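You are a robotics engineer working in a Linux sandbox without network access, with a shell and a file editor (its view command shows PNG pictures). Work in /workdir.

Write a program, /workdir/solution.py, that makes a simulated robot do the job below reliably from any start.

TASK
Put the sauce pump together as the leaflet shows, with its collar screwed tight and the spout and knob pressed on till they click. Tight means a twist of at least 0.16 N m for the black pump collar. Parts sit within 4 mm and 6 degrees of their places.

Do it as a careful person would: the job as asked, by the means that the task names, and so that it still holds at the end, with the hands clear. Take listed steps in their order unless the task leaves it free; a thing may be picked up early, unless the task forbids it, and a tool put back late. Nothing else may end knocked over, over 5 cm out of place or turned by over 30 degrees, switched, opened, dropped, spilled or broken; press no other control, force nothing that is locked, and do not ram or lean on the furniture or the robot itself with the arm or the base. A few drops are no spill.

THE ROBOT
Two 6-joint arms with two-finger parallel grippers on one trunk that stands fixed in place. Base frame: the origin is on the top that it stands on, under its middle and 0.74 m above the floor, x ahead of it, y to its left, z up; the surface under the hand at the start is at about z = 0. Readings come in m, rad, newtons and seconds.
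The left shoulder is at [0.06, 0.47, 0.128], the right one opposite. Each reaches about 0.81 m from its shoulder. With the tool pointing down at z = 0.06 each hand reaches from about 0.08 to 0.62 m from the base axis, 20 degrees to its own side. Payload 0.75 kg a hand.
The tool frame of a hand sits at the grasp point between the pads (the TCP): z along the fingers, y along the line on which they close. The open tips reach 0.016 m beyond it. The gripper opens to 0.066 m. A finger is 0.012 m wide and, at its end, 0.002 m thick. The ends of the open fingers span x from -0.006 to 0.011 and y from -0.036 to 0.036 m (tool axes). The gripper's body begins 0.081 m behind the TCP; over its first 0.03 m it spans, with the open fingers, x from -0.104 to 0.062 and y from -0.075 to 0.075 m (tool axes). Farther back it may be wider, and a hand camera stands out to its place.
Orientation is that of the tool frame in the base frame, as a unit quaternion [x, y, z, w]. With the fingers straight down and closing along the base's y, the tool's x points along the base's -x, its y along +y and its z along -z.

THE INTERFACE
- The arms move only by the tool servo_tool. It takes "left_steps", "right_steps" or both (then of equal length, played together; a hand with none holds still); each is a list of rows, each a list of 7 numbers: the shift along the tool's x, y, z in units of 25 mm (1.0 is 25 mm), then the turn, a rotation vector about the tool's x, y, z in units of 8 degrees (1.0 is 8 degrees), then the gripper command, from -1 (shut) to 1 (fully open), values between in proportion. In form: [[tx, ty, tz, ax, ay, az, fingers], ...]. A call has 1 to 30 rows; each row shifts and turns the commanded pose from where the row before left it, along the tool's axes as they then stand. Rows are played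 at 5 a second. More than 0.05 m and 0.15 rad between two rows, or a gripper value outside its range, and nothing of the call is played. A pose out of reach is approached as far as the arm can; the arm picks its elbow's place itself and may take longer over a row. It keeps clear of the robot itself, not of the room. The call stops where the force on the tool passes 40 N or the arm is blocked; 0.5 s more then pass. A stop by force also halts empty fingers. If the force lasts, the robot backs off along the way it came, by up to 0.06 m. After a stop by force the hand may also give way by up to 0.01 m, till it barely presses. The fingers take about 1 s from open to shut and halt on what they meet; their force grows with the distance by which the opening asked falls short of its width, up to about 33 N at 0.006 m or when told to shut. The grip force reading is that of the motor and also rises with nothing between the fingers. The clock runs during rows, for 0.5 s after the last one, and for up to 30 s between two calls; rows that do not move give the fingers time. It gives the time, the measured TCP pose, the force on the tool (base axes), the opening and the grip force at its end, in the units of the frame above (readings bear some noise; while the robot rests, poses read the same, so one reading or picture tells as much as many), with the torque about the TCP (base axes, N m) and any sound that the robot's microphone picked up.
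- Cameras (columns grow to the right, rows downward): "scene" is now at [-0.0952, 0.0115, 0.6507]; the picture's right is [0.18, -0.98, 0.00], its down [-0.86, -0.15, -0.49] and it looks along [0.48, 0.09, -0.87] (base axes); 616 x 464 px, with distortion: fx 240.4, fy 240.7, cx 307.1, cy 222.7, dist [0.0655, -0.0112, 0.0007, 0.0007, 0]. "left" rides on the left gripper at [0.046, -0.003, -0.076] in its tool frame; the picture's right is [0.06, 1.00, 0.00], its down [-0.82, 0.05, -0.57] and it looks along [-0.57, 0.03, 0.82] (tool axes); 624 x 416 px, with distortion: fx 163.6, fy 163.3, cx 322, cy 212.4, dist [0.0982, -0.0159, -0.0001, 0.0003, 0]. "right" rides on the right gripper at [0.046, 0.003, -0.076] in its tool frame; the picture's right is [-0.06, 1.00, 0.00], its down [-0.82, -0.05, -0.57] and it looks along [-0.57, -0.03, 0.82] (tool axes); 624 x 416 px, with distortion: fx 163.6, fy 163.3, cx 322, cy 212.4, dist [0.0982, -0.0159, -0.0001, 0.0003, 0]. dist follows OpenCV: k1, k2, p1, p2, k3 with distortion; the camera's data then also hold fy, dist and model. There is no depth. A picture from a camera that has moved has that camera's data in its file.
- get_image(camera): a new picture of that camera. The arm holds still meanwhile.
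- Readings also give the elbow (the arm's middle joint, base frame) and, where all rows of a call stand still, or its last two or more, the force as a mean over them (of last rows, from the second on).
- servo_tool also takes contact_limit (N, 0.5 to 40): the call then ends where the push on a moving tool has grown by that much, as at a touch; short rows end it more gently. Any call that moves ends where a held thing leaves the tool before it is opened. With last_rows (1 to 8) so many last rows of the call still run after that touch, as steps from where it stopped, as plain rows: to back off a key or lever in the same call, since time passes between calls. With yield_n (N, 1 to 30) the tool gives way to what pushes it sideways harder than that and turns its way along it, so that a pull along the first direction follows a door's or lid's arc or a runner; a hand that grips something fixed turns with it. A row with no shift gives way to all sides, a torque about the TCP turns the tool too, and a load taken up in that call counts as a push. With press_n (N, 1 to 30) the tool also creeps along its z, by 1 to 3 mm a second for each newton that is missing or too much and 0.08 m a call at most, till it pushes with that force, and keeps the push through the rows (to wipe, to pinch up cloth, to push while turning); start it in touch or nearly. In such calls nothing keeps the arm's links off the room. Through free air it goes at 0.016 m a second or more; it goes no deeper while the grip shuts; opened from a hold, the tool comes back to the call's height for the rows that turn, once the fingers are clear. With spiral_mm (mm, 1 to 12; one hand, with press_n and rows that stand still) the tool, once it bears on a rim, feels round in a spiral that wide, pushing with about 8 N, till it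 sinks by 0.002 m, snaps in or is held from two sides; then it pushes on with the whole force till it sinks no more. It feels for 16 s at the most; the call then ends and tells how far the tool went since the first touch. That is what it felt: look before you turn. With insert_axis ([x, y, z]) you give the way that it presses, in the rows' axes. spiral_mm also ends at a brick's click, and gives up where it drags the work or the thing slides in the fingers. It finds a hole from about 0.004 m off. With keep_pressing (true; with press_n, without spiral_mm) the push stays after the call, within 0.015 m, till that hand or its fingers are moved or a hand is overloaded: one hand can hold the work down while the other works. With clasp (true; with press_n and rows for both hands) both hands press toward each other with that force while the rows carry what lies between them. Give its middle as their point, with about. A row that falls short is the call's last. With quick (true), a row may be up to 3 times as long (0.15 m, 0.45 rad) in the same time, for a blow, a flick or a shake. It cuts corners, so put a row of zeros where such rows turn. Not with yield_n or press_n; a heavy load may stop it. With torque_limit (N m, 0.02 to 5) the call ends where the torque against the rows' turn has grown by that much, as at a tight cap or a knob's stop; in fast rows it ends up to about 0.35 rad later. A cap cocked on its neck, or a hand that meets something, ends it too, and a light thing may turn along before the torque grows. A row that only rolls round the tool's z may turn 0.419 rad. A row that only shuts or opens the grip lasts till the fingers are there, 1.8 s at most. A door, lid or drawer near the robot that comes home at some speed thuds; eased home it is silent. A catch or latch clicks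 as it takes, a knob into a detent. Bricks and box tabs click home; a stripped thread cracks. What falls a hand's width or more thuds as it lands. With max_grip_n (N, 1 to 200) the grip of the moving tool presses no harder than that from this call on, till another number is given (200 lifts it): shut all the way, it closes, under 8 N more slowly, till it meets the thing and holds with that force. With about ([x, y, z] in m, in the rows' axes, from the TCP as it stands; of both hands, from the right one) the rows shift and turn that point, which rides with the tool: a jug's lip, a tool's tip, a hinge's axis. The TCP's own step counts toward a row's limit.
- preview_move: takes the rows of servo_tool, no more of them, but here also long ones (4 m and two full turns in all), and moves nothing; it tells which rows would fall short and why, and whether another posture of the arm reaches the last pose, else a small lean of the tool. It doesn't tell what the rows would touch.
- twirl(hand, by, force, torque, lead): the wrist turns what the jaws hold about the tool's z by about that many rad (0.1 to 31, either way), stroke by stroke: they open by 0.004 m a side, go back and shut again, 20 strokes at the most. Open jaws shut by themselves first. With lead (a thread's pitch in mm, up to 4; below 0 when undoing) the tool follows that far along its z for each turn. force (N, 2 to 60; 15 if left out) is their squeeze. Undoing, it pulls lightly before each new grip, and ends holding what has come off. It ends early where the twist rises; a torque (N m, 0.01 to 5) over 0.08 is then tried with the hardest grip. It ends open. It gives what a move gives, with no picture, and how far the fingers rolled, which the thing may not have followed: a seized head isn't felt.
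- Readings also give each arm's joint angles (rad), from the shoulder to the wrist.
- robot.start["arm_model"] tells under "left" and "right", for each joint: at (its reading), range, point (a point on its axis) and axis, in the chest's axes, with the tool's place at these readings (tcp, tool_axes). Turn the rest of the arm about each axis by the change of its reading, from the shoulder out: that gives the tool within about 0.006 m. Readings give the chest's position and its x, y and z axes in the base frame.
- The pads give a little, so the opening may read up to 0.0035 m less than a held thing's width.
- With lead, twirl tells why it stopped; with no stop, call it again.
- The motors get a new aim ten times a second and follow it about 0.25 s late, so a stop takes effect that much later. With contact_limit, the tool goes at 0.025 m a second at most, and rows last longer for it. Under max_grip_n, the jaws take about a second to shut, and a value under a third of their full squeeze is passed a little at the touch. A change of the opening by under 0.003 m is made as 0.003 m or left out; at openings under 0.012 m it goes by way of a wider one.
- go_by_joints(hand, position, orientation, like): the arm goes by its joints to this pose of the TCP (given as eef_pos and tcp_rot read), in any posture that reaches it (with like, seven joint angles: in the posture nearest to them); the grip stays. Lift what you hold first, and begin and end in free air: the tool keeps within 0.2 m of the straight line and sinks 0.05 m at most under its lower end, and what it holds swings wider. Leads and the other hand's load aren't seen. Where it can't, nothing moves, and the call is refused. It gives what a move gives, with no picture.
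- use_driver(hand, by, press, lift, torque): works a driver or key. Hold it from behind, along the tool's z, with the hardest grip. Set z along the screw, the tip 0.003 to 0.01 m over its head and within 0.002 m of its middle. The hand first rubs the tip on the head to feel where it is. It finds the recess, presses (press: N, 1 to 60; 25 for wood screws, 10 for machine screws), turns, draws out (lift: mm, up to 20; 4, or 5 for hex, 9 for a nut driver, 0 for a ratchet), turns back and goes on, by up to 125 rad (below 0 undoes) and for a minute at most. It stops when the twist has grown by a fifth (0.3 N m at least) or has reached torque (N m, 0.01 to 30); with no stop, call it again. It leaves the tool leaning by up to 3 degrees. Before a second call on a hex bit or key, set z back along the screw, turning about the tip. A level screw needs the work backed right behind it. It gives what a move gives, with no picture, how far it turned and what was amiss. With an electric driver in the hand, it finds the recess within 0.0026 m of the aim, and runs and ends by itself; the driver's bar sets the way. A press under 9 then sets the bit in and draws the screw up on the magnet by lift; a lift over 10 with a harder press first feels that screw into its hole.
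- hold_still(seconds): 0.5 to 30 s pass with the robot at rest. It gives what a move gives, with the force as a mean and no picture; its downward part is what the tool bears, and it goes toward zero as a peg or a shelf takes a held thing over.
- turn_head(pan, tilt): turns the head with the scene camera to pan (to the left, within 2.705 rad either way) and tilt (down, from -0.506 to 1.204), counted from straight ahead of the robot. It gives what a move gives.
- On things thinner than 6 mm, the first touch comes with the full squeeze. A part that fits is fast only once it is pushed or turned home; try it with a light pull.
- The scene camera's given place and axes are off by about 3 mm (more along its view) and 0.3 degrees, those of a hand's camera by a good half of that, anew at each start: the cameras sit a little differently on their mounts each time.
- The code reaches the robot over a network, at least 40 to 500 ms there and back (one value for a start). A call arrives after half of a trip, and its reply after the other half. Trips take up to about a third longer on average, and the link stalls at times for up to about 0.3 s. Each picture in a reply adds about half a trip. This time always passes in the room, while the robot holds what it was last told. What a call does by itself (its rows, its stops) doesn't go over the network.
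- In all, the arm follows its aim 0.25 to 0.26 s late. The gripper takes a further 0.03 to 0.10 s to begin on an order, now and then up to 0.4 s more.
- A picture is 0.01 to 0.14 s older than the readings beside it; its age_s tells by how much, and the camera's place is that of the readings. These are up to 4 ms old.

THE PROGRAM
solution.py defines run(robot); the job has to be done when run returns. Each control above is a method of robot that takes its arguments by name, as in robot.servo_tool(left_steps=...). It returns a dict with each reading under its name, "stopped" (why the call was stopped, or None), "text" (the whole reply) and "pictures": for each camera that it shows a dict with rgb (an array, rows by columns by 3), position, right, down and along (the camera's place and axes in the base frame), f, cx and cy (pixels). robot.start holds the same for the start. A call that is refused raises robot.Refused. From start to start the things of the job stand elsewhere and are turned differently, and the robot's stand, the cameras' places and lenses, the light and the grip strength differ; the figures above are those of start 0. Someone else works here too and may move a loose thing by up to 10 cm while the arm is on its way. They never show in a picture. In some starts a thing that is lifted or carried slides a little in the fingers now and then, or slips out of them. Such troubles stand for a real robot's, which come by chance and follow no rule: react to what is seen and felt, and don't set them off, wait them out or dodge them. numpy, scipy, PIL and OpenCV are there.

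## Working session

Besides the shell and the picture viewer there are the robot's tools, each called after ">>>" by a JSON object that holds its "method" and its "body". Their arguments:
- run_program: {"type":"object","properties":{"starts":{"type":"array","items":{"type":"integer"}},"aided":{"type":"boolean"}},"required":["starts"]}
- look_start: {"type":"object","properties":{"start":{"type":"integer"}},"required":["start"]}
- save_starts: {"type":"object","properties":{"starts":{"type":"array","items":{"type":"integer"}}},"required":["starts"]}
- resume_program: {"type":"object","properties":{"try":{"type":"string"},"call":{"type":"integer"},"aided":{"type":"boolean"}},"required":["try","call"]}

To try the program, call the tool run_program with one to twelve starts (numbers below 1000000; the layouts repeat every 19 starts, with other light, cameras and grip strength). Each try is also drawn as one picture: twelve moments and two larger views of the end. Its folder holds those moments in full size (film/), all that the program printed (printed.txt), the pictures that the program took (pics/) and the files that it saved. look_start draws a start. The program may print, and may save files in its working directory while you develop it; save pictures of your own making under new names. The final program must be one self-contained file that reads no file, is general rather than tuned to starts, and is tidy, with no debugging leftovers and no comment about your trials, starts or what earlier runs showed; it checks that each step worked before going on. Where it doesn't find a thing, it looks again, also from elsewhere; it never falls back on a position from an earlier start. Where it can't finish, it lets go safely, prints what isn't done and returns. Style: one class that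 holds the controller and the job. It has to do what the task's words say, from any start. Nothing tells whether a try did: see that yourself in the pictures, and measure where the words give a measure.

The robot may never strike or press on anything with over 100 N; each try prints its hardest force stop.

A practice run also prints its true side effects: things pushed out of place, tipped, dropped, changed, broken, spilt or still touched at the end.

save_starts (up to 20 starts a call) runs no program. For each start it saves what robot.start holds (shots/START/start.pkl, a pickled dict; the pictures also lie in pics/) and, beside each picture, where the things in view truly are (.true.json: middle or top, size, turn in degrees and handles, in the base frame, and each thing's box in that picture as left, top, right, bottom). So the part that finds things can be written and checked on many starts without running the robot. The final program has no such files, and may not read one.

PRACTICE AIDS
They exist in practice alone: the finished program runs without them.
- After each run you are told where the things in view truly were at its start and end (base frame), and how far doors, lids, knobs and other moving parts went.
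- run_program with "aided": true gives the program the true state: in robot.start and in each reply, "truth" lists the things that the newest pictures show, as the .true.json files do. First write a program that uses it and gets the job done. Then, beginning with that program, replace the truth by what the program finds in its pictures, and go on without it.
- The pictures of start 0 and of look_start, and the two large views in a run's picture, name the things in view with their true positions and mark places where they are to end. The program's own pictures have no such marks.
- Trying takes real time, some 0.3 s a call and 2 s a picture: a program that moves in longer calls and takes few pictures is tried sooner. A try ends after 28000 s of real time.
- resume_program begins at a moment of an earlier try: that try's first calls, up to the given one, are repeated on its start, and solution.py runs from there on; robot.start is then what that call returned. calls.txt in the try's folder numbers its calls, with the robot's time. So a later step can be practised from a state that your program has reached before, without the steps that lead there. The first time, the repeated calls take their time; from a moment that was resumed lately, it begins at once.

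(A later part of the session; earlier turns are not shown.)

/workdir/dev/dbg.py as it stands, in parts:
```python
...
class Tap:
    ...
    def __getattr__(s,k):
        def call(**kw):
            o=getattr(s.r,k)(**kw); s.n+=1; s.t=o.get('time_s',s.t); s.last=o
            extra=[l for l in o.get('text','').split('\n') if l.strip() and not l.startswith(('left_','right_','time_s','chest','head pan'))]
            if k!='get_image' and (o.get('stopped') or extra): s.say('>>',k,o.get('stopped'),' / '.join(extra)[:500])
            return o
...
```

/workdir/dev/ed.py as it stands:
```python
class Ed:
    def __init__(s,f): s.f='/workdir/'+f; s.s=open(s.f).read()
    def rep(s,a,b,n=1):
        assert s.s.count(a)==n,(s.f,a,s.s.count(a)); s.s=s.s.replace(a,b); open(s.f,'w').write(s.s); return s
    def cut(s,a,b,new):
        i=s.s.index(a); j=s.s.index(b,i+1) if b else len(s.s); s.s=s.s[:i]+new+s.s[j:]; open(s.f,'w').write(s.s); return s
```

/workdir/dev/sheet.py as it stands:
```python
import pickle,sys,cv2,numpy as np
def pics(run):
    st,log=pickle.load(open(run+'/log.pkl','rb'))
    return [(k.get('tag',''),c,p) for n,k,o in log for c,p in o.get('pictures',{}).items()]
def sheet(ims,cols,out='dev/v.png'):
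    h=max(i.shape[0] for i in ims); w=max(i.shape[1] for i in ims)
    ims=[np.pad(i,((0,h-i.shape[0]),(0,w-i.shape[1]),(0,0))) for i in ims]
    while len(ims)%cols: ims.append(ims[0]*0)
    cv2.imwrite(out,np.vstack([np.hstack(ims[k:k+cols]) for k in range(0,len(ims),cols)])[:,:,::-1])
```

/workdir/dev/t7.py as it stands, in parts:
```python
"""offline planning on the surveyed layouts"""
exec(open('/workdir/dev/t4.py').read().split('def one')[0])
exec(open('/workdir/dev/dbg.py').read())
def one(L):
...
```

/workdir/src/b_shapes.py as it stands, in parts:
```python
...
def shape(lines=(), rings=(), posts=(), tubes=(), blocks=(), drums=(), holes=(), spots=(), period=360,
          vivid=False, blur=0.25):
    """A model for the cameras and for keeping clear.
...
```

```bash
cd /workdir && cut -c1-260 runs/010_start4/log.txt
```

```text
  0     0  survey
  0     0   park left
  0     0    travel left [260.0 500.0 330.0 y0 l180.0]
  0     0     regain_aim left
  2     4     >> servo_tool None left joints allow a turn about the tool's z of: [2.793, -3.142]
  2     4     glide left z 329.5 err [ 0.1 -0.8 -0.5] 0.2 F [4.6 1.1 4.6] w 65.9
  2     4   park right
  2     4    travel right [260.0 -500.0 330.0 y0 l180.0]
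  2     4     regain_aim right
  4     8     >> servo_tool None right joints allow a turn about the tool's z of: [3.142, -2.793]
  4     8     glide right z 329.4 err [-0.3  0.  -0.6] 0.2 F [ 4.  -0.4  3.1] w 65.9
  6     9   find {} well
  6     9   = find True 3.0s 0.78
  6     9   find {} holder
  6     9   = find True 7.3s 0.81
  6     9   find {} knob
  6     9   = find True 0.4s 0.82
  6     9   find {} collar
  6     9   = find True 0.4s 0.85
  6     9   find {} lid
  6     9   = find True 5.5s 0.85
  6     9   find {} body
  6     9   = find True 3.8s 0.86
  6     9   find {} leaflet
  6     9   = find True 1.1s 0.77
  6     9   travel left [200.0 250.0 300.0 y0 l180.0]
  7    34    >> servo_tool None left joints allow a turn about the tool's z of: [3.665, -2.269]
  7    34    glide left z 300.9 err [1.5 0.1 0.9] 0.3 F [-3.   4.6 -4.6] w 65.9
  8    34   look left well:0.90 leaflet:0.88 body:0.87 lid:0.86 collar:0.78 | err 
  8    34   travel left [280.0 160.0 290.0 y-100 l165.0]
  9    40    >> servo_tool None left joints allow a turn about the tool's z of: [2.094, -3.84]
  9    40    glide left z 289.8 err [-0.8 -1.1 -0.2] 0.4 F [-2.4  3.2 -2.4] w 65.9
 10    40   look left well:0.91 holder:0.89 leaflet:0.89 body:0.89 lid:0.88 plunger:0.88 collar:0.69 spout:0.90 knob:0.91 | err 
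 10    40   travel left [300.0 100.0 280.0 y-50 l175.0]
 11    45    >> servo_tool None left joints allow a turn about the tool's z of: [3.142, -2.793]
 11    45    glide left z 280.5 err [0.8 2.6 0.5] 0.3 F [-6.7 11.4 -6.7] w 65.9
 12    45   look left well:0.89 holder:0.89 leaflet:0.90 body:0.90 lid:0.78 plunger:0.88 spout:0.85 knob:0.87 | err 
 12    45   park left
 12    45    travel left [260.0 500.0 330.0 y0 l180.0]
 13    51     >> servo_tool None left joints allow a turn about the tool's z of: [2.967, -3.142]
 13    51     glide left z 330.5 err [ 1.5 -0.9  0.5] 0.4 F [5.  1.1 5.7] w 65.9
 13    51   travel right [200.0 -250.0 300.0 y0 l180.0]
 14    54    >> servo_tool None right joints allow a turn about the tool's z of: [2.269, -3.665]
 14    54    glide right z 300.6 err [ 0.9 -0.2  0.6] 0.4 F [-2.4 -3.8 -4. ] w 65.9
 15    54   look right well:0.88 holder:0.87 leaflet:0.88 body:0.72 lid:0.81 plunger:0.88 collar:0.90 spout:0.85 knob:0.84 | err 
 15    54   travel right [280.0 -160.0 290.0 y100 l165.0]
 16    60    >> servo_tool None right joints allow a turn about the tool's z of: [3.84, -2.094]
 16    60    glide right z 290.1 err [-1.6  1.6  0. ] 0.3 F [-4.  -3.7 -2.7] w 65.9
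 17    60   look right well:0.89 holder:0.88 leaflet:0.85 body:0.86 lid:0.82 plunger:0.83 knob:0.89 | err 
 17    60   travel right [300.0 -100.0 280.0 y50 l175.0]
 18    65    >> servo_tool None right joints allow a turn about the tool's z of: [2.967, -2.967]
 18    65    glide right z 280.0 err [ 0.7 -1.6  0.1] 0.4 F [ -6.2 -10.   -7.5] w 65.9
 19    65   look right well:0.87 holder:0.88 leaflet:0.86 body:0.72 lid:0.82 plunger:0.85 spout:0.84 knob:0.89 | err 
 19    65   park right
 19    65    travel right [260.0 -500.0 330.0 y0 l180.0]
 20    71     >> servo_tool None right joints allow a turn about the tool's z of: [3.142, -2.793]
 20    71     glide right z 330.2 err [0.7 0.2 0.2] 0.6 F [4.1 0.  4.5] w 65.9
 20    71  fit body
 20    71   plan body .
 20    71   = plan {cost=0.1797 hand=left tilt=7.5 heading=270} 0.4s 
 20    71   park right
 20    71   pick body {cost=0.1797 hand=left tilt=7.5 heading=270}
 20    71    travel left [276.8 115.8 159.7 y-23 l172.5]
 21    76     >> servo_tool None left joints allow a turn about the tool's z of: [3.665, -2.269]
 21    76     glide left z 161.3 err [0.6 0.4 1.6] 0.2 F [-3.9  6.3 -0.3] w 48.1
 22    76    look left well:0.86 leaflet:0.85 body:0.88 knob:0.85 | err body(1.0 0.3 0.0 0.5 0.0)
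 23    79    >> servo_tool None left joints allow a turn about the tool's z of: [3.665, -2.269]
 23    79    glide left z 132.6 err [-0.7 -0.9 -0.4] 0.2 F [ 0.4 -1.4  3. ] w 48.1
 24    79    look left well:0.79 leaflet:0.91 body:0.88 knob:0.78 | err body(0.8 0.2 0.0 0.5 0.0)
 25    82    >> servo_tool None left joints allow a turn about the tool's z of: [3.665, -2.269]
 25    82    glide left z 110.8 err [-0.9  0.5 -0.4] 0.1 F [ 0.4 -2.2  3.7] w 48.1
 26    84    >> servo_tool None left joints allow a turn about the tool's z of: [3.665, -2.269]
 26    84    glide left z 104.7 err [ 0.7  0.2 -0.5] 0.3 F [ 0.8 -1.9  2.9] w 48.1
 27    84    look left well:0.82 leaflet:0.92 body:0.87 | err body(0.8 0.3 0.0 0.5 0.0)
 28    87    >> servo_tool None left joints allow a turn about the tool's z of: [3.665, -2.269]
 28    87    squeeze left 0 -> 29.6 32.3
 29    89    >> servo_tool None left joints allow a turn about the tool's z of: [3.665, -2.269]
 29    89    push  left z 131.0 err [ 0.1  1.3 -3.4] 0.4 F [ 1.  -0.6 -9.2] w 29.6
 30    89    look left well:0.88 leaflet:0.87 body:0.86 knob:0.88 | err body(0.5 0.3 -0.4 -0.5 0.4)
 30    89       in hand body grip pt [ 3.5 -0.   9.5] axis [-0.126 -0.001 -0.992] world [294.2 144.0 26.6 y67 l0.4]
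 30    89   lower body {cost=0.1797 hand=left tilt=7.5 heading=270}
 30    89    travel left [164.4 -8.1 221.9 y166 l172.7]
 31    98     >> servo_tool None left joints allow a turn about the tool's z of: [1.745, -4.189]
 32   102     >> servo_tool None left joints allow a turn about the tool's z of: [1.047, -4.887]
 32   102     glide left z 217.8 err [ 1.   0.  -4.3] 0.4 F [  5.  -19.7   2.4] w 29.6
 33   102    look left well:0.90 body:0.87 lid:0.88 collar:0.61 | err body(0.3 0.2 -0.6 -0.1 -0.7)
 33   102       in hand body grip pt [3.6 0.1 9.4] axis [-0.127 -0.002 -0.992] world [158.9 -38.4 112.4 y-103 l0.3]
 34   106    >> servo_tool None left joints allow a turn about the tool's z of: [1.047, -5.061]
 34   106    glide left z 208.4 err [-0.3 -0.5  0.6] 0.4 F [  4.6 -17.    1.4] w 29.6
 35   106    look left well:0.89 body:0.85 lid:0.87 collar:0.59 | err body(0.1 0.6 -0.3 -0.2 -0.7)
 35   106       in hand body grip pt [3.6 0.1 9.3] axis [-0.126 -0.002 -0.992] world [158.9 -38.2 103.7 y-103 l0.3]
 36   110    >> servo_tool None left joints allow a turn about the tool's z of: [0.873, -5.061]
 36   110    glide left z 130.6 err [0.3 1.2 0.8] 0.5 F [ 0.4  0.2 -0.8] w 29.6
 37   110    look left well:0.89 body:0.85 lid:0.86 | err body(-0.5 0.5 -1.1 0.3 -0.3)
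 37   110       in hand body grip pt [3.6 0.1 9.3] axis [-0.126 -0.002 -0.992] world [159.9 -38.1 25.9 y-104 l0.7]
 38   113    >> servo_tool None left joints allow a turn about the tool's z of: [1.047, -5.061]
 38   113    glide left z 127.1 err [-1.3  1.   1.3] 0.4 F [-3.1 10.8 -4.5] w 29.6
 39   114    >> servo_tool None left joints allow a turn about the tool's z of: [1.047, -5.061]
 39   114    push  left z 120.2 err [ 0.3 -1.1 -1.5] 0.1 F [-0.1  1.4 -1.8] w 29.6
 40   116    >> servo_tool None left joints allow a turn about the tool's z of: [0.873, -5.061]
 40   116    push  left z 117.2 err [ 0.2 -1.5 -0.5] 0.1 F [ 0.3 -0.7  0.1] w 29.6
 41   117    >> servo_tool None left joints allow a turn about the tool's z of: [0.873, -5.061]
 41   117    push  left z 115.7 err [ 1.  -1.8  2. ] 0.2 F [ 0.6 -3.4  9. ] w 29.6
 42   119    >> servo_tool None left joints allow a turn about the tool's z of: [0.873, -5.061]
 42   119    push  left z 115.7 err [ 1.  -1.7  5.9] 0.6 F [ 0.9 -4.6 13.6] w 29.6
 43   119    look left well:0.89 body:0.84 lid:0.84 | err body(-0.2 0.5 -0.7 -0.2 0.7)
 43   119       in hand body grip pt [3.6 0.1 9.3] axis [-0.126 -0.001 -0.992] world [160.7 -41.2 11.3 y-103 l0.7]
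 44   122    >> servo_tool None left joints allow a turn about the tool's z of: [1.047, -5.061]
 44   122    push  left z 117.7 err [ 1.1 -1.5  2.7] 0.4 F [ 2.1 -8.2 -4.4] w 29.6
 45   124    >> servo_tool None left joints allow a turn about the tool's z of: [1.047, -5.061]
 45   124    squeeze left 0.048 -> 47.7 0.0
 46   127    >> servo_tool None left joints allow a turn about the tool's z of: [1.047, -5.061]
 46   127    push  left z 176.9 err [ 0.3 -1.1  1.7] 0.3 F [-2.8 12.5 -3.2] w 47.7
 47   127    look left well:0.90 body:0.89 lid:0.87 collar:0.60 | err body(-0.4 0.1 0.6 -0.5 0.7)
 47   127       on well body [-1.0 -0.2 12.6 y180 l0.7]
 47   127  fit lid
 47   127   plan lid .
 47   127   = plan {cost=0.1357 hand=left tilt=15 heading=90} 0.3s 
 47   127   park right
 47   127   pick lid {cost=0.1357 hand=left tilt=15 heading=90}
 47   127    travel left [168.4 164.6 82.8 y-160 l165.0]
 48   133     >> servo_tool None left joints allow a turn about the tool's z of: [1.222, -4.887]
 48   133     glide left z 84.5 err [ 1.5 -2.4  1.5] 0.9 F [ 1.6 -1.5  4.7] w 63.6
 49   133    look left well:0.90 lid:0.84 | err lid(0.1 0.8 0.0 -0.4 0.0)
 50   136    >> servo_tool None left joints allow a turn about the tool's z of: [1.222, -4.887]
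 50   136    glide left z 56.8 err [ 1.4 -0.4 -0.1] 0.2 F [ 0.3 -0.4  3.5] w 63.6
 51   136    look left well:0.90 lid:0.87 | err lid(0.1 0.8 0.0 -0.3 0.0)
 52   139    >> servo_tool None left joints allow a turn about the tool's z of: [1.222, -4.887]
 52   139    glide left z 35.9 err [ 0.5 -0.4  0.2] 0.2 F [ 0.8 -1.   4. ] w 63.6
 53   140    >> servo_tool None left joints allow a turn about the tool's z of: [1.047, -4.887]
 53   140    glide left z 30.0 err [-0.3  0.3  0.3] 0.3 F [ 1.  -1.8  2.7] w 63.6
 54   140    look left lid:0.88 | err lid(0.1 0.8 0.0 -0.4 0.0)
 55   144    >> servo_tool None left joints allow a turn about the tool's z of: [1.047, -4.887]
 55   144    squeeze left 0 -> 43.3 33.1
 56   146    >> servo_tool None left joints allow a turn about the tool's z of: [1.222, -4.887]
 56   146    push  left z 57.5 err [-0.7  1.7 -2.1] 0.6 F [ 0.6 -0.2 -8.2] w 43.3
 57   146    look left well:0.91 lid:0.85 | err lid(-0.1 0.8 0.3 -0.1 0.1)
 57   146       in hand lid grip pt [2.5 0.2 9.7] axis [-0.259  0.006 -0.966] world [142.9 191.8 28.3 y109 l0.1]
 57   146   lower lid {cost=0.1357 hand=left tilt=15 heading=90}
 57   146    travel left [168.3 -9.8 176.9 y-13 l165.6]
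 58   155     >> servo_tool None left joints allow a turn about the tool's z of: [3.665, -2.269]
 59   158     >> servo_tool None left joints allow a turn about the tool's z of: [4.189, -1.745]
 59   158     glide left z 175.1 err [-1.3  0.1 -2.8] 0.5 F [  2.5 -13.4   1. ] w 43.3
 60   158    look left well:0.89 leaflet:0.89 lid:0.86 collar:0.87 | err lid(1.0 0.7 -0.5 -0.1 -0.4)
 60   158       in hand lid grip pt [2.4 0.2 9.7] axis [-0.259  0.006 -0.966] world [159.9 -39.4 145.5 y-104 l0.6]
 61   161    >> servo_tool None left joints allow a turn about the tool's z of: [4.189, -1.745]
 61   161    glide left z 165.1 err [-0.  -0.3  2.1] 0.4 F [-0.1 -1.8  1.7] w 43.3
 62   161    look left well:0.89 leaflet:0.87 body:0.91 lid:0.87 collar:0.88 | err lid(1.4 0.6 -0.3 -0.8 -0.3)
 62   161       in hand lid grip pt [2.5 0.2 9.7] axis [-0.26   0.006 -0.966] world [160.2 -40.4 135.7 y-104 l0.7]
 63   164    >> servo_tool None left joints allow a turn about the tool's z of: [4.189, -1.745]
 63   164    glide left z 153.3 err [-0.  -0.1 -0.8] 0.2 F [ 1.3 -2.2  1.8] w 43.3
 64   164    look left well:0.88 leaflet:0.90 body:0.90 lid:0.87 collar:0.89 | err lid(1.0 0.1 -0.3 -0.4 0.4)
 64   164       in hand lid grip pt [2.5 0.2 9.7] axis [-0.26   0.006 -0.966] world [160.8 -39.7 123.7 y-103 l0.4]
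 65   167    >> servo_tool None left joints allow a turn about the tool's z of: [4.189, -1.745]
 65   167    glide left z 150.7 err [-1.6 -0.5  0.7] 0.4 F [ 0.2 -5.4  1.6] w 43.3
 66   169    >> servo_tool None left joints allow a turn about the tool's z of: [4.363, -1.745]
 66   169    push  left z 145.8 err [-0.5 -0.8 -0.2] 0.4 F [ 0.  -5.8  6.3] w 43.5
 67   170    >> servo_tool None left joints allow a turn about the tool's z of: [4.363, -1.745]
 67   170    push  left z 145.4 err [ 0.9 -1.2  3.3] 0.7 F [ 0.7 -4.1  6.3] w 43.3
 68   172    >> servo_tool None left joints allow a turn about the tool's z of: [4.363, -1.745]
 68   172    push  left z 139.9 err [ 0.3 -0.6  1.8] 0.4 F [-0.4 -1.4  6.5] w 43.5
 69   173    >> servo_tool None left joints allow a turn about the tool's z of: [4.363, -1.745]
 69   173    push  left z 137.8 err [ 1.6 -1.   3.7] 0.6 F [ 0.7 -3.1  7.5] w 43.5
 70   175    >> servo_tool None left joints allow a turn about the tool's z of: [4.363, -1.745]
 70   175    push  left z 131.2 err [ 2.3 -0.   1.1] 0.2 F [-0.2 -1.4  1.1] w 43.5
 71   176    >> servo_tool None left joints allow a turn about the tool's z of: [4.363, -1.745]
 71   176    push  left z 125.8 err [ 1.9  0.7 -0.2] 0.4 F [-0.2  1.4  0.7] w 43.5
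 72   178    >> servo_tool None left joints allow a turn about the tool's z of: [4.363, -1.745]
 72   178    push  left z 123.4 err [ 1.6 -0.4  1.4] 0.2 F [-0.4 -1.3  4. ] w 43.5
 73   179    >> servo_tool None left joints allow a turn about the tool's z of: [4.363, -1.745]
 73   179    push  left z 120.5 err [ 1.2 -0.1  2.5] 0.3 F [0.  0.3 4.3] w 43.5
 74   180    >> servo_tool None left joints allow a turn about the tool's z of: [4.363, -1.745]
 74   180    push  left z 120.1 err [ 1.  -0.1  6.1] 0.4 F [-1.5 -1.1 14.3] w 43.5
 75   180    look left well:0.88 leaflet:0.91 body:0.87 lid:0.87 collar:0.89 | err lid(2.2 -0.1 -0.4 -0.3 -0.2)
 75   180       in hand lid grip pt [2.1 0.3 9.4] axis [-0.19   0.001 -0.982] world [163.8 -40.1 91.6 y-103 l3.8]
 76   184    >> servo_tool None left joints allow a turn about the tool's z of: [4.189, -1.745]
 76   184    push  left z 125.8 err [1.5 0.4 6.2] 0.7 F [-1.4  4.8 -6.6] w 43.5
 77   186    >> servo_tool None left joints allow a turn about the tool's z of: [4.189, -1.745]
 77   186    squeeze left 0.064 -> 64.4 0.1
 78   189    >> servo_tool None left joints allow a turn about the tool's z of: [4.189, -1.745]
 78   189    push  left z 180.8 err [1.7 0.7 0.2] 0.3 F [ 0.7 -1.4 -5.9] w 64.4
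 79   189    look left well:0.89 holder:0.86 leaflet:0.91 body:0.88 lid:0.87 plunger:0.77 collar:0.91 knob:0.90 | err lid(1.1 -0.0 -0.7 -0.2 -0.6)
 79   189       on body lid [0.0 1.8 78.8 y0 l4.0]
 79   189  fit plunger
 79   189   plan plunger .
 79   189   = plan {cost=0.007602 hand=right tilt=22.5 heading=150} 0.2s 
 79   189   park left
 79   189    travel left [260.0 500.0 330.0 y0 l180.0]
 80   196     >> servo_tool None left joints allow a turn about the tool's z of: [2.967, -3.142]
 80   196     glide left z 329.5 err [-0.6 -0.4 -0.7] 0.5 F [5.1 0.6 4.1] w 64.4
 80   196   pick plunger {cost=0.007602 hand=right tilt=22.5 heading=150}
 80   196    travel right [346.2 -227.0 188.3 y43 l157.5]
 81   200     >> servo_tool None right joints allow a turn about the tool's z of: [3.142, -2.793]
 81   200     glide right z 188.4 err [ 1.3 -2.3  0.1] 0.2 F [0.6 0.1 3.4] w 31.9
< truncated lines 195-254 >
...  250    push  right z 207.2 err [ 0.4  0.5 -1. ] 0.4 F [0.6 0.3 3.2] w 10.8
111   252    >> servo_tool None right joints allow a turn about the tool's z of: [3.142, -2.967]
111   252    push  right z 202.7 err [ 0.1  0.4 -1.5] 0.4 F [ 0.8 -0.2  2.3] w 10.8
112   253    >> servo_tool None right joints allow a turn about the tool's z of: [3.142, -2.967]
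112   253    push  right z 198.5 err [ 0.2 -0.  -1.7] 0.4 F [1.  1.5 2.4] w 10.8
113   255    >> servo_tool None right joints allow a turn about the tool's z of: [3.142, -2.967]
113   255    push  right z 197.3 err [1.  0.9 1.1] 0.5 F [ 0.7 -0.5  6.8] w 10.8
114   256    >> servo_tool None right joints allow a turn about the tool's z of: [3.142, -2.967]
114   256    push  right z 190.6 err [ 0.9 -0.1 -1.6] 0.4 F [-0.1  0.2  3. ] w 10.8
115   258    >> servo_tool None right joints allow a turn about the tool's z of: [3.142, -2.967]
115   258    push  right z 186.8 err [ 1.   0.3 -1.3] 0.5 F [1.  0.4 2.9] w 10.8
116   259    >> servo_tool None right joints allow a turn about the tool's z of: [3.142, -2.967]
116   259    push  right z 183.2 err [ 1.   0.2 -0.9] 0.5 F [0.7 0.  4. ] w 10.8
117   260    >> servo_tool None right joints allow a turn about the tool's z of: [3.142, -2.967]
117   260    push  right z 178.8 err [ 0.9  0.5 -1.3] 0.5 F [ 0.8 -0.9  2.7] w 10.8
118   262    >> servo_tool None right joints allow a turn about the tool's z of: [3.142, -2.967]
118   262    push  right z 174.9 err [ 1.1  0.2 -1.3] 0.5 F [0.8 1.2 1.8] w 10.8
119   264    >> servo_tool None right joints allow a turn about the tool's z of: [3.142, -2.967]
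119   264    push  right z 170.7 err [ 1.   0.2 -1.5] 0.5 F [0.9 0.7 2.4] w 10.8
120   265    >> servo_tool None right joints allow a turn about the tool's z of: [3.142, -2.967]
120   265    push  right z 166.3 err [ 1.   0.9 -1.9] 0.5 F [1.  0.8 2.2] w 10.8
121   266    >> servo_tool None right joints allow a turn about the tool's z of: [3.142, -2.967]
121   266    push  right z 162.6 err [ 0.8  0.6 -1.6] 0.5 F [0.6 1.4 1.7] w 10.8
122   268    >> servo_tool None right joints allow a turn about the tool's z of: [3.142, -2.967]
122   268    push  right z 159.5 err [ 0.8  0.9 -0.7] 0.5 F [0.9 0.5 6.7] w 10.8
123   269    >> servo_tool None right joints allow a turn about the tool's z of: [3.142, -2.967]
123   269    push  right z 159.8 err [1.4 3.  3.5] 0.7 F [ 1.6  0.7 12.2] w 10.8
124   271    >> servo_tool None right joints allow a turn about the tool's z of: [3.142, -2.967]
124   271    push  right z 160.0 err [1.5 3.2 7.7] 1.3 F [-0.4 -0.2 14.8] w 10.8
125   271    look right leaflet:0.89 body:0.80 lid:0.80 plunger:0.76 | err plunger(1.0 1.6 0.6 0.0 -1.6)
125   271       in hand plunger grip pt [ 1.9 -0.2  9.8] axis [-0.381  0.006 -0.925] world [168.3 -5.2 27.7 y-73 l1.4]
126   273    >> servo_tool None right joints allow a turn about the tool's z of: [3.142, -2.967]
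126   273    push  right z 162.0 err [1.5 0.4 3.5] 0.6 F [-1.2 -4.7 -5. ] w 10.8
127   276    >> servo_tool None right joints allow a turn about the tool's z of: [3.142, -2.967]
127   276    squeeze right 0.032 -> 31.7 0.1
128   279    >> servo_tool None right joints allow a turn about the tool's z of: [3.142, -2.967]
128   279    push  right z 212.3 err [ 0.3  1.4 -1.2] 0.3 F [ 0.7  0.9 -4. ] w 31.7
129   279    look right leaflet:0.86 body:0.80 lid:0.80 plunger:0.83 knob:0.84 | err plunger(0.2 -1.4 4.6 0.0 2.3)
129   279       on body plunger [-32.5 1.0 18.4 y30 l2.8]
129   279  fit collar
129   279   plan collar .
129   279   = plan {cost=0.1509 hand=right tilt=22.5 heading=0} 0.2s 
129   279   park left
129   279   pick collar {cost=0.1509 hand=right tilt=22.5 heading=0}
129   279    travel right [128.0 -294.1 72.8 y-54 l157.5]
130   287     >> servo_tool None right joints allow a turn about the tool's z of: [0.524, -5.411]
131   289     >> servo_tool None right joints allow a turn about the tool's z of: [0.524, -5.411]
131   289     glide right z 71.0 err [-1.3  0.7 -1.9] 0.6 F [0.5 1.2 2.3] w 61.7
132   289    look right holder:0.83 collar:0.89 | err collar(0.2 0.5 0.0 0.0 0.0)
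133   292    >> servo_tool None right joints allow a turn about the tool's z of: [0.524, -5.411]
133   292    glide right z 48.5 err [0.2 0.7 0.6] 0.3 F [-1.1  1.2  4.2] w 61.7
134   292    look right collar:0.89 | err collar(0.2 0.5 0.0 0.0 0.0)
135   294    >> servo_tool None right joints allow a turn about the tool's z of: [0.524, -5.411]
135   294    glide right z 28.1 err [-0.2  0.7  0.5] 0.3 F [-0.4  1.1  4.2] w 61.7
136   296    >> servo_tool None right joints allow a turn about the tool's z of: [0.524, -5.411]
136   296    glide right z 21.9 err [-0.3 -0.2 -0.1] 0.1 F [0.  1.6 2.9] w 61.7
137   296    look right collar:0.87 | err collar(0.2 0.5 0.0 0.0 0.0)
138   299    >> servo_tool None right joints allow a turn about the tool's z of: [0.524, -5.411]
138   299    squeeze right 0 -> 39.7 33.0
139   301    >> servo_tool None right joints allow a turn about the tool's z of: [0.524, -5.411]
139   301    push  right z 51.0 err [ 0.2  0.1 -0.5] 0.4 F [-0.4 -0.3 -5.7] w 39.7
140   301    look right holder:0.89 collar:0.88 | err collar(1.0 0.4 -0.2 0.0 0.5)
140   301       in hand collar grip pt [3.4 0.  8.8] axis [-0.38   0.013 -0.925] world [142.7 -312.7 29.8 y-54 l0.5]
140   301   lower collar {cost=0.1509 hand=right tilt=22.5 heading=0}
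140   301    travel right [169.8 -9.6 211.7 y84 l158.0]
141   309     >> servo_tool None right joints allow a turn about the tool's z of: [2.967, -2.967]
142   311     >> servo_tool None right joints allow a turn about the tool's z of: [3.142, -2.967]
142   311     glide right z 213.6 err [ 1.8 -0.4  1.6] 0.3 F [0.2 0.6 2.7] w 39.7
143   311    look right leaflet:0.89 body:0.75 lid:0.78 plunger:0.84 collar:0.87 | err collar(1.0 -0.1 1.6 0.0 -0.0)
143   311       in hand collar grip pt [3.5 0.  8.5] axis [-0.39   0.019 -0.921] world [170.6 -10.3 192.6 y77 l1.0]
144   314    >> servo_tool None right joints allow a turn about the tool's z of: [3.142, -2.967]
144   314    glide right z 196.7 err [ 1.5 -0.3 -0.7] 0.2 F [0.7 1.1 2. ] w 39.7
145   314    look right leaflet:0.87 body:0.75 lid:0.77 plunger:0.76 collar:0.88 | err collar(0.3 -0.5 1.7 0.0 -0.0)
145   314       in hand collar grip pt [ 3.5 -0.   8.4] axis [-0.394  0.019 -0.919] world [169.9 -9.7 175.7 y77 l1.0]
146   318    >> servo_tool None right joints allow a turn about the tool's z of: [3.142, -2.967]
146   318    glide right z 155.4 err [0.6 0.1 0.2] 0.2 F [0.2 0.1 2.8] w 39.7
147   318    look right leaflet:0.81 body:0.77 lid:0.81 plunger:0.75 collar:0.88 knob:0.48 | err collar(0.3 -0.5 0.7 0.0 -0.1)
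147   318       in hand collar grip pt [ 3.5 -0.   8.3] axis [-0.396  0.02  -0.918] world [168.9 -9.7 133.7 y77 l0.9]
148   320    >> servo_tool None right joints allow a turn about the tool's z of: [3.142, -2.967]
148   320    glide right z 151.5 err [ 0.3 -0.   0.3] 0.1 F [0.6 1.4 3.7] w 39.7
149   322    >> servo_tool None right joints allow a turn about the tool's z of: [3.142, -2.967]
149   322    push  right z 147.6 err [-0.1 -0.   0.4] 0.3 F [0.9 0.6 4.1] w 39.7
150   324    >> servo_tool None right joints allow a turn about the tool's z of: [3.142, -2.967]
150   324    push  right z 143.3 err [-0.1 -0.3  0.1] 0.2 F [-0.2  1.3  2.4] w 39.7
151   325    >> servo_tool None right joints allow a turn about the tool's z of: [3.142, -2.967]
151   325    push  right z 142.0 err [0.1 0.4 2.8] 0.4 F [ 0.8 -0.1  9.8] w 39.7
152   327    >> servo_tool None right joints allow a turn about the tool's z of: [3.142, -2.967]
152   327    push  right z 142.0 err [0.5 1.2 6.8] 0.8 F [ 0.1 -2.6 13.7] w 39.7
153   327    look right leaflet:0.86 body:0.78 lid:0.82 plunger:0.78 collar:0.82 | err collar(0.5 -1.0 0.5 0.0 -0.7)
153   327       in hand collar grip pt [ 3.6 -0.   8.2] axis [-0.399  0.02  -0.917] world [169.1 -9.1 120.5 y77 l0.3]
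154   330    >> servo_tool None right joints allow a turn about the tool's z of: [3.142, -2.967]
154   330    push  right z 142.4 err [-0.3 -0.6  1.9] 0.5 F [ 0.2 -1.7 -4.6] w 39.7
155   333    >> servo_tool None right joints allow a turn about the tool's z of: [3.142, -2.967]
155   333    squeeze right 0.062 -> 61.7 0.0
156   335    >> servo_tool None right joints allow a turn about the tool's z of: [3.142, -2.967]
156   335    push  right z 193.5 err [ 0.3 -0.4  0.3] 0.4 F [ 0.5  1.4 -5.1] w 61.7
157   335    look right leaflet:0.84 body:0.84 lid:0.78 plunger:0.77 collar:0.87 knob:0.81 | err collar(1.5 -1.0 0.7 0.0 0.9)
157   335       on body collar [-30.1 -0.2 108.6 y-179 l1.3]
157   335  fit spout
157   335   plan spout .
157   335   = plan {cost=0.03583 hand=right tilt=22.5 heading=150} 0.2s 
157   335   park left
157   335   pick spout {cost=0.03583 hand=right tilt=22.5 heading=150}
157   335    travel right [334.1 -275.1 110.3 y42 l157.9]
158   341     >> servo_tool None right joints allow a turn about the tool's z of: [3.316, -2.618]
158   341     glide right z 110.7 err [-2.9  1.9 -0.3] 0.5 F [5.2 3.6 0.2] w 37.6
159   341    look right well:0.82 holder:0.87 leaflet:0.85 spout:0.82 knob:0.87 | err spout(0.4 0.3 -0.4 1.3 -0.2) holder(0.3 0.7 0.0 0.3 0.0)
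159   341       on holder spout [20.1 0.1 34.1 y1 l0.8]
160   344    >> servo_tool None right joints allow a turn about the tool's z of: [3.316, -2.618]
160   344    glide right z 85.1 err [-0.2 -0.4 -0. ] 0.3 F [0.9 0.2 3.7] w 37.6
161   344    look right well:0.89 holder:0.84 leaflet:0.86 spout:0.82 knob:0.82 | err spout(0.5 0.3 -0.5 1.4 -0.3) holder(0.3 0.7 0.0 0.2 0.0)
161   344       on holder spout [20.0 0.1 34.1 y1 l0.7]
162   347    >> servo_tool None right joints allow a turn about the tool's z of: [3.316, -2.618]
162   347    glide right z 63.1 err [-0.3 -0.8 -1.6] 0.5 F [-1.  -0.5  2.9] w 37.6
163   348    >> servo_tool None right joints allow a turn about the tool's z of: [3.316, -2.618]
163   348    glide right z 58.1 err [ 0.1 -1.2 -1.1] 0.4 F [-0.5 -0.5  2.5] w 37.6
164   348    look right holder:0.82 leaflet:0.87 spout:0.75 knob:0.87 | err spout(0.5 0.2 -0.4 1.5 -0.4) holder(0.3 0.7 0.0 0.2 0.0)
164   348       on holder spout [20.0 0.1 34.2 y1 l0.6]
165   352    >> servo_tool None right joints allow a turn about the tool's z of: [3.316, -2.618]
165   352    squeeze right 0 -> 17.5 32.6
166   354    >> servo_tool None right joints allow a turn about the tool's z of: [3.316, -2.618]
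166   354    push  right z 90.9 err [1.7 1.4 3. ] 0.5 F [ 0.3  0.1 -5.7] w 17.5
167   354    look right well:0.89 holder:0.85 spout:0.83 knob:0.84 | err spout(0.6 -0.2 -0.4 1.4 1.4)
167   354       in hand spout grip pt [ 2.2 -0.3  8.2] axis [-0.364 -0.008 -0.931] world [352.4 -258.3 67.3 y-112 l1.4]
167   354   lower spout {cost=0.03583 hand=right tilt=22.5 heading=150}
167   354    travel right [154.6 -70.4 172.0 y54 l159.3]
168   360     >> servo_tool None right joints allow a turn about the tool's z of: [2.443, -3.491]
168   360     glide right z 174.1 err [1.9 1.5 1.9] 0.5 F [0.6 0.3 2.8] w 17.5
169   360    look right well:0.83 holder:0.88 leaflet:0.88 body:0.84 lid:0.79 collar:0.79 spout:0.80 knob:0.87 | err spout(3.5 -0.6 0.1 2.1 -1.1)
169   360       in hand spout grip pt [ 2.2 -0.3  8.1] axis [-0.365 -0.006 -0.931] world [157.4 -69.1 150.2 y-103 l0.9]
170   363    >> servo_tool None right joints allow a turn about the tool's z of: [2.443, -3.491]
170   363    glide right z 158.1 err [-0.4 -0.3  0.1] 0.3 F [ 0.2 -0.2  2. ] w 17.5
171   363    look right well:0.81 holder:0.88 leaflet:0.90 body:0.84 lid:0.80 collar:0.89 spout:0.73 knob:0.86 | err spout(3.0 -0.6 0.1 2.0 -1.3)
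171   363       in hand spout grip pt [ 2.3 -0.3  8. ] axis [-0.365 -0.002 -0.931] world [154.1 -70.4 134.7 y-103 l0.7]
172   366    >> servo_tool None right joints allow a turn about the tool's z of: [2.443, -3.491]
172   366    glide right z 156.3 err [-1.7  0.2  0.4] 0.6 F [-0.7  0.3  3.5] w 17.5
173   366    look right well:0.85 holder:0.88 leaflet:0.86 body:0.85 lid:0.80 collar:0.82 spout:0.73 knob:0.87 | err spout(2.3 -0.9 0.2 2.3 -1.0)
173   366       in hand spout grip pt [ 2.3 -0.3  7.8] axis [-0.365  0.001 -0.931] world [152.6 -69.7 133.0 y-104 l1.0]
174   368    >> servo_tool None right joints allow a turn about the tool's z of: [2.443, -3.491]
174   368    glide right z 151.5 err [ 1.3 -0.1 -0.4] 0.7 F [0.8 0.2 3.3] w 17.5
175   370    >> servo_tool None right joints allow a turn about the tool's z of: [2.443, -3.491]
175   370    push  right z 146.9 err [-0.4  0.1 -0.9] 0.1 F [-0.6  0.9  3.2] w 17.5
176   371    >> servo_tool None right joints allow a turn about the tool's z of: [2.443, -3.491]
176   371    push  right z 143.5 err [-0.6 -0.5 -0.3] 0.3 F [0.  0.7 3. ] w 17.5
177   373    >> servo_tool None right joints allow a turn about the tool's z of: [2.443, -3.491]
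177   373    push  right z 140.1 err [-0.8 -0.3  0.4] 0.2 F [-0.1  0.9  3.7] w 17.5
178   374    >> servo_tool None right joints allow a turn about the tool's z of: [2.443, -3.491]
178   374    push  right z 138.6 err [-0.4 -0.3  2.8] 0.4 F [-1.3 -1.7  9.7] w 17.5
179   376    >> servo_tool None right joints allow a turn about the tool's z of: [2.443, -3.491]
179   376    push  right z 138.3 err [-0.9  0.   6.5] 0.8 F [-2.2 -4.7 15.5] w 17.5
180   376    look right well:0.84 holder:0.87 leaflet:0.89 lid:0.73 plunger:0.48 collar:0.86 spout:0.80 knob:0.87 | err spout(3.0 -1.0 0.7 1.7 1.4)
180   376       in hand spout grip pt [ 2.5 -0.2  7.3] axis [-0.342  0.021 -0.94 ] world [154.7 -69.5 115.5 y-103 l1.4]
181   378    >> servo_tool None right joints allow a turn about the tool's z of: [2.443, -3.491]
181   378    push  right z 141.3 err [-0.2 -0.7  4.1] 0.8 F [ 0.5 -2.3 -3.9] w 17.5
182   381    >> servo_tool None right joints allow a turn about the tool's z of: [2.443, -3.491]
182   381    squeeze right 0.038 -> 38.6 0.0
183   384    >> servo_tool None right joints allow a turn about the tool's z of: [2.443, -3.491]
183   384    push  right z 193.2 err [-0.3 -0.7 -0. ] 0.4 F [-0.1  0.9 -4.7] w 38.6
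184   384    look right well:0.80 holder:0.88 leaflet:0.87 lid:0.72 plunger:0.71 collar:0.87 spout:0.86 knob:0.87 | err spout(2.3 -0.5 0.9 0.7 1.4)
184   384       on body spout [30.5 -1.1 103.0 y-1 l1.5]
184   384  fit knob
184   384   plan knob .
184   384   = plan {cost=0.109 hand=right tilt=22.5 heading=120} 0.5s 
184   384   park left
184   384   pick knob {cost=0.109 hand=right tilt=22.5 heading=120}
184   384    travel right [299.9 -135.0 81.8 y104 l157.5]
185   391     >> servo_tool None right joints allow a turn about the tool's z of: [4.363, -1.571]
185   391     glide right z 83.0 err [-0.7  1.5  1.2] 0.3 F [1.  0.  3.5] w 60.4
186   391    look right well:0.77 holder:0.85 leaflet:0.67 lid:0.72 plunger:0.82 collar:0.74 knob:-0.02 | err knob(-79.5 4.5 0.0 0.0 0.0)
186   391   !! pick Trouble('the knob is not where it was expected')
186   391  !! fit Trouble('the knob is not where it was expected')
```

View /workdir/runs/010_start4/film.png

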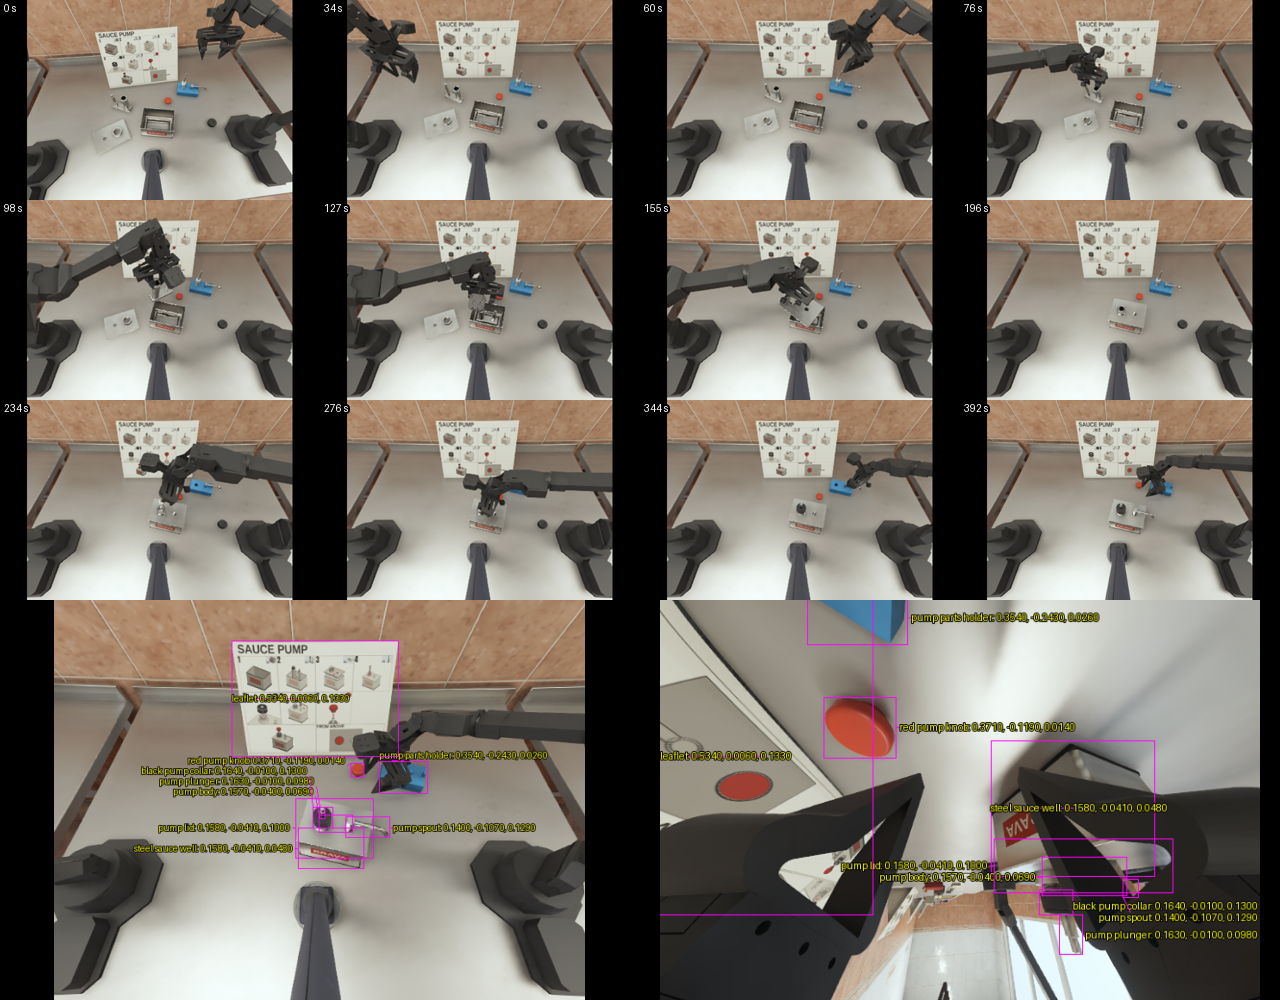

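```bash
cd /workdir && python3 - <<'E'
import sys; sys.path.insert(0,'dev')
from ed import Ed
Ed('dev/dbg.py').rep("not l.startswith(('left_','right_','time_s','chest','head pan'))","not l.startswith(('left_','right_','time_s','chest','head pan')) and 'joints allow' not in l")
E
grep -v "joints allow a turn about the tool's z of: \[[-0-9., ]*\]$" runs/010_start4/log.txt | sed -n '/^ 81 /,/^110 /p' | cut -c1-220; grep '>>' runs/010_start4/log.txt | grep -v "joints allow a turn about the tool's z of: \[[-0-9., ]*\]$"; ls runs/010_start4 | head -100; tail -20 runs/010_start4/calls.txt | cut -c1-200
cat > dev/ol.py <<'E'
import sys,cv2,numpy as np
sys.path.insert(0,'/workdir/dev')
from sheet import sheet as tile
run=sys.argv[1]; ims=[]
for n in sys.argv[2:]:
    im=cv2.imread('%s/o%03d.jpg'%(run,int(n)))[:,:,::-1].copy(); im=im[40:680,224:1024].copy() if im.shape[0]==832 else cv2.resize(im,(800,640)); cv2.putText(im,n,(10,30),0,1,(255,255,0),2); ims.append(im)
tile(ims,2,'/workdir/dev/v.png')
E
python3 dev/ol.py runs/010_start4 43 64 75 79
```

```text
 81   200     glide right z 188.4 err [ 1.3 -2.3  0.1] 0.2 F [0.6 0.1 3.4] w 31.9
 82   200    look right well:0.90 holder:0.87 leaflet:0.88 lid:0.79 plunger:0.87 spout:0.82 knob:0.87 | err plunger(0.4 0.7 -0.4 0.0 0.3) holder(0.4 0.7 0.0 0.3 0.0)
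 82   200       on holder plunger [-29.9 0.2 5.6 y0 l0.3]
 83   204    glide right z 163.8 err [-0.1  1.   0.3] 0.2 F [ 0.6 -0.5  3.1] w 31.9
 84   204    look right well:0.89 holder:0.87 leaflet:0.86 plunger:0.85 spout:0.83 knob:0.84 | err plunger(0.4 0.8 -0.3 0.0 0.2) holder(0.4 0.8 0.0 0.3 0.0)
 84   204       on holder plunger [-30.0 0.1 5.7 y0 l0.2]
 85   207    glide right z 142.7 err [-0.3  0.8 -0.6] 0.4 F [0.5 0.3 3.2] w 31.9
 86   208    glide right z 138.1 err [-0.  -0.1  0.4] 0.5 F [-0.1  0.2  3.5] w 31.9
 87   208    look right well:0.90 holder:0.85 leaflet:0.85 plunger:0.86 spout:0.83 knob:0.86 | err plunger(0.4 0.9 -0.3 0.0 0.1) holder(0.3 0.8 0.0 0.3 0.0)
 87   208       on holder plunger [-30.1 0.0 5.7 y0 l0.1]
 88   212    squeeze right 0 -> 10.8 33.1
 89   215    push  right z 182.7 err [ 0.4 -0.9 -0.1] 0.4 F [ 1.2  1.2 -5.4] w 10.8
 90   215    look right well:0.89 holder:0.88 leaflet:0.85 plunger:0.87 spout:0.81 knob:0.86 | err plunger(0.0 0.4 -0.3 0.0 0.6)
 90   215       in hand plunger grip pt [ 1.9 -0.2  9.8] axis [-0.38   0.007 -0.925] world [365.6 -211.5 50.7 y-106 l0.6]
 90   215   lower plunger {cost=0.007602 hand=right tilt=22.5 heading=150}
 90   215    travel right [169.3 -11.2 279.2 y82 l158.0]
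 91   221     glide right z 279.4 err [ 2.  -0.7 -0.2] 0.4 F [3.6 9.9 4.1] w 10.8
 92   221    look right leaflet:0.89 body:0.83 lid:0.74 plunger:0.83 | err plunger(0.6 -0.6 1.9 0.0 -0.3)
 92   221       in hand plunger grip pt [ 1.9 -0.2  9.9] axis [-0.38   0.007 -0.925] world [169.5 -10.8 147.9 y-74 l0.7]
 93   224    glide right z 265.6 err [0.4 0.6 0.4] 0.1 F [ 2.7 10.2  3.5] w 10.8
 94   224    look right leaflet:0.88 body:0.79 lid:0.74 plunger:0.81 | err plunger(0.9 0.1 1.6 0.0 -0.2)
 94   224       in hand plunger grip pt [ 1.9 -0.2  9.9] axis [-0.38   0.007 -0.925] world [167.7 -9.2 133.6 y-73 l0.8]
 95   226    glide right z 263.5 err [-0.8  0.5 -0.7] 0.2 F [ 2.8 10.1  2.7] w 10.8
 96   226    look right leaflet:0.87 body:0.75 lid:0.75 plunger:0.82 | err plunger(1.6 -0.1 1.8 0.0 -0.2)
 96   226       in hand plunger grip pt [ 1.8 -0.2 10. ] axis [-0.381  0.006 -0.925] world [166.3 -9.4 131.8 y-73 l0.8]
 97   229    glide right z 261.4 err [ 0.2 -0.9  1.2] 0.6 F [2.7 9.1 2.8] w 10.8
 98   230    push  right z 257.8 err [-0.8 -0.4  1.6] 0.2 F [1.6 9.2 2.8] w 10.8
 99   232    push  right z 254.4 err [-0.1 -0.1  2.2] 0.1 F [1.8 7.5 3.1] w 10.8
100   234    push  right z 249.8 err [-0.  -0.3  1.6] 0.2 F [1.6 6.9 3.6] w 10.8
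101   235    push  right z 245.8 err [ 0.  -0.3  1.6] 0.2 F [2.5 8.9 2.6] w 10.8
102   237    push  right z 240.8 err [-0.1 -0.5  0.6] 0.2 F [2.1 8.2 2.2] w 10.8
103   239    push  right z 236.2 err [ 0.2 -0.4 -0. ] 0.3 F [3.3 9.2 2.9] w 10.8
104   240    push  right z 232.7 err [ 0.2 -0.1  0.5] 0.3 F [2.1 8.6 1.6] w 10.8
105   242    push  right z 229.3 err [0.3 0.2 1.1] 0.3 F [2.7 7.5 1.5] w 10.8
106   244    push  right z 223.9 err [-0.1 -0.1 -0.3] 0.3 F [1.3 7.  2.7] w 10.8
107   245    push  right z 221.0 err [ 0.2 -0.2  0.8] 0.4 F [1.5 4.4 1.4] w 10.8
108   247    push  right z 217.2 err [ 0.  -0.1  1. ] 0.5 F [0.8 3.4 2.4] w 10.8
109   249    push  right z 211.3 err [ 0.1 -0.  -0.9] 0.4 F [0.2 0.7 1.7] w 10.8
110   250    push  right z 207.2 err [ 0.4  0.5 -1. ] 0.4 F [0.6 0.3 3.2] w 10.8
calls.txt
film
film.png
log.txt
look008.pkl
look010.pkl
look012.pkl
look015.pkl
look017.pkl
look019.pkl
look022.pkl
look024.pkl
look027.pkl
look030.pkl
look033.pkl
look035.pkl
look037.pkl
look043.pkl
look047.pkl
look049.pkl
look051.pkl
look054.pkl
look057.pkl
look060.pkl
look062.pkl
look064.pkl
look075.pkl
look079.pkl
look082.pkl
look084.pkl
look087.pkl
look090.pkl
look092.pkl
look094.pkl
look096.pkl
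look125.pkl
look129.pkl
look132.pkl
look134.pkl
look137.pkl
look140.pkl
look143.pkl
look145.pkl
look147.pkl
look153.pkl
look157.pkl
look159.pkl
look161.pkl
look164.pkl
look167.pkl
look169.pkl
look171.pkl
look173.pkl
look180.pkl
look184.pkl
look186.pkl
o008.jpg
o010.jpg
o012.jpg
o015.jpg
o017.jpg
o019.jpg
o022.jpg
o024.jpg
o027.jpg
o030.jpg
o033.jpg
o035.jpg
o037.jpg
o043.jpg
o047.jpg
o049.jpg
o051.jpg
o054.jpg
o057.jpg
o060.jpg
o062.jpg
o064.jpg
o075.jpg
o079.jpg
o082.jpg
o084.jpg
o087.jpg
o090.jpg
o092.jpg
o094.jpg
o096.jpg
o125.jpg
o129.jpg
o132.jpg
o134.jpg
o137.jpg
o140.jpg
o143.jpg
o145.jpg
o147.jpg
o153.jpg
o157.jpg
o159.jpg
o161.jpg
167 354.4 s get_image
168 360.2 s servo_tool
169 360.6 s get_image
170 363.1 s servo_tool
171 363.4 s get_image
172 365.6 s servo_tool
173 366.0 s get_image
174 368.2 s servo_tool
175 369.7 s servo_tool
176 371.1 s servo_tool
177 372.6 s servo_tool
178 374.0 s servo_tool
179 375.5 s servo_tool
180 375.9 s get_image
181 378.4 s servo_tool
182 381.2 s servo_tool
183 383.9 s servo_tool
184 384.2 s get_image
185 391.1 s servo_tool
186 391.5 s get_image
```

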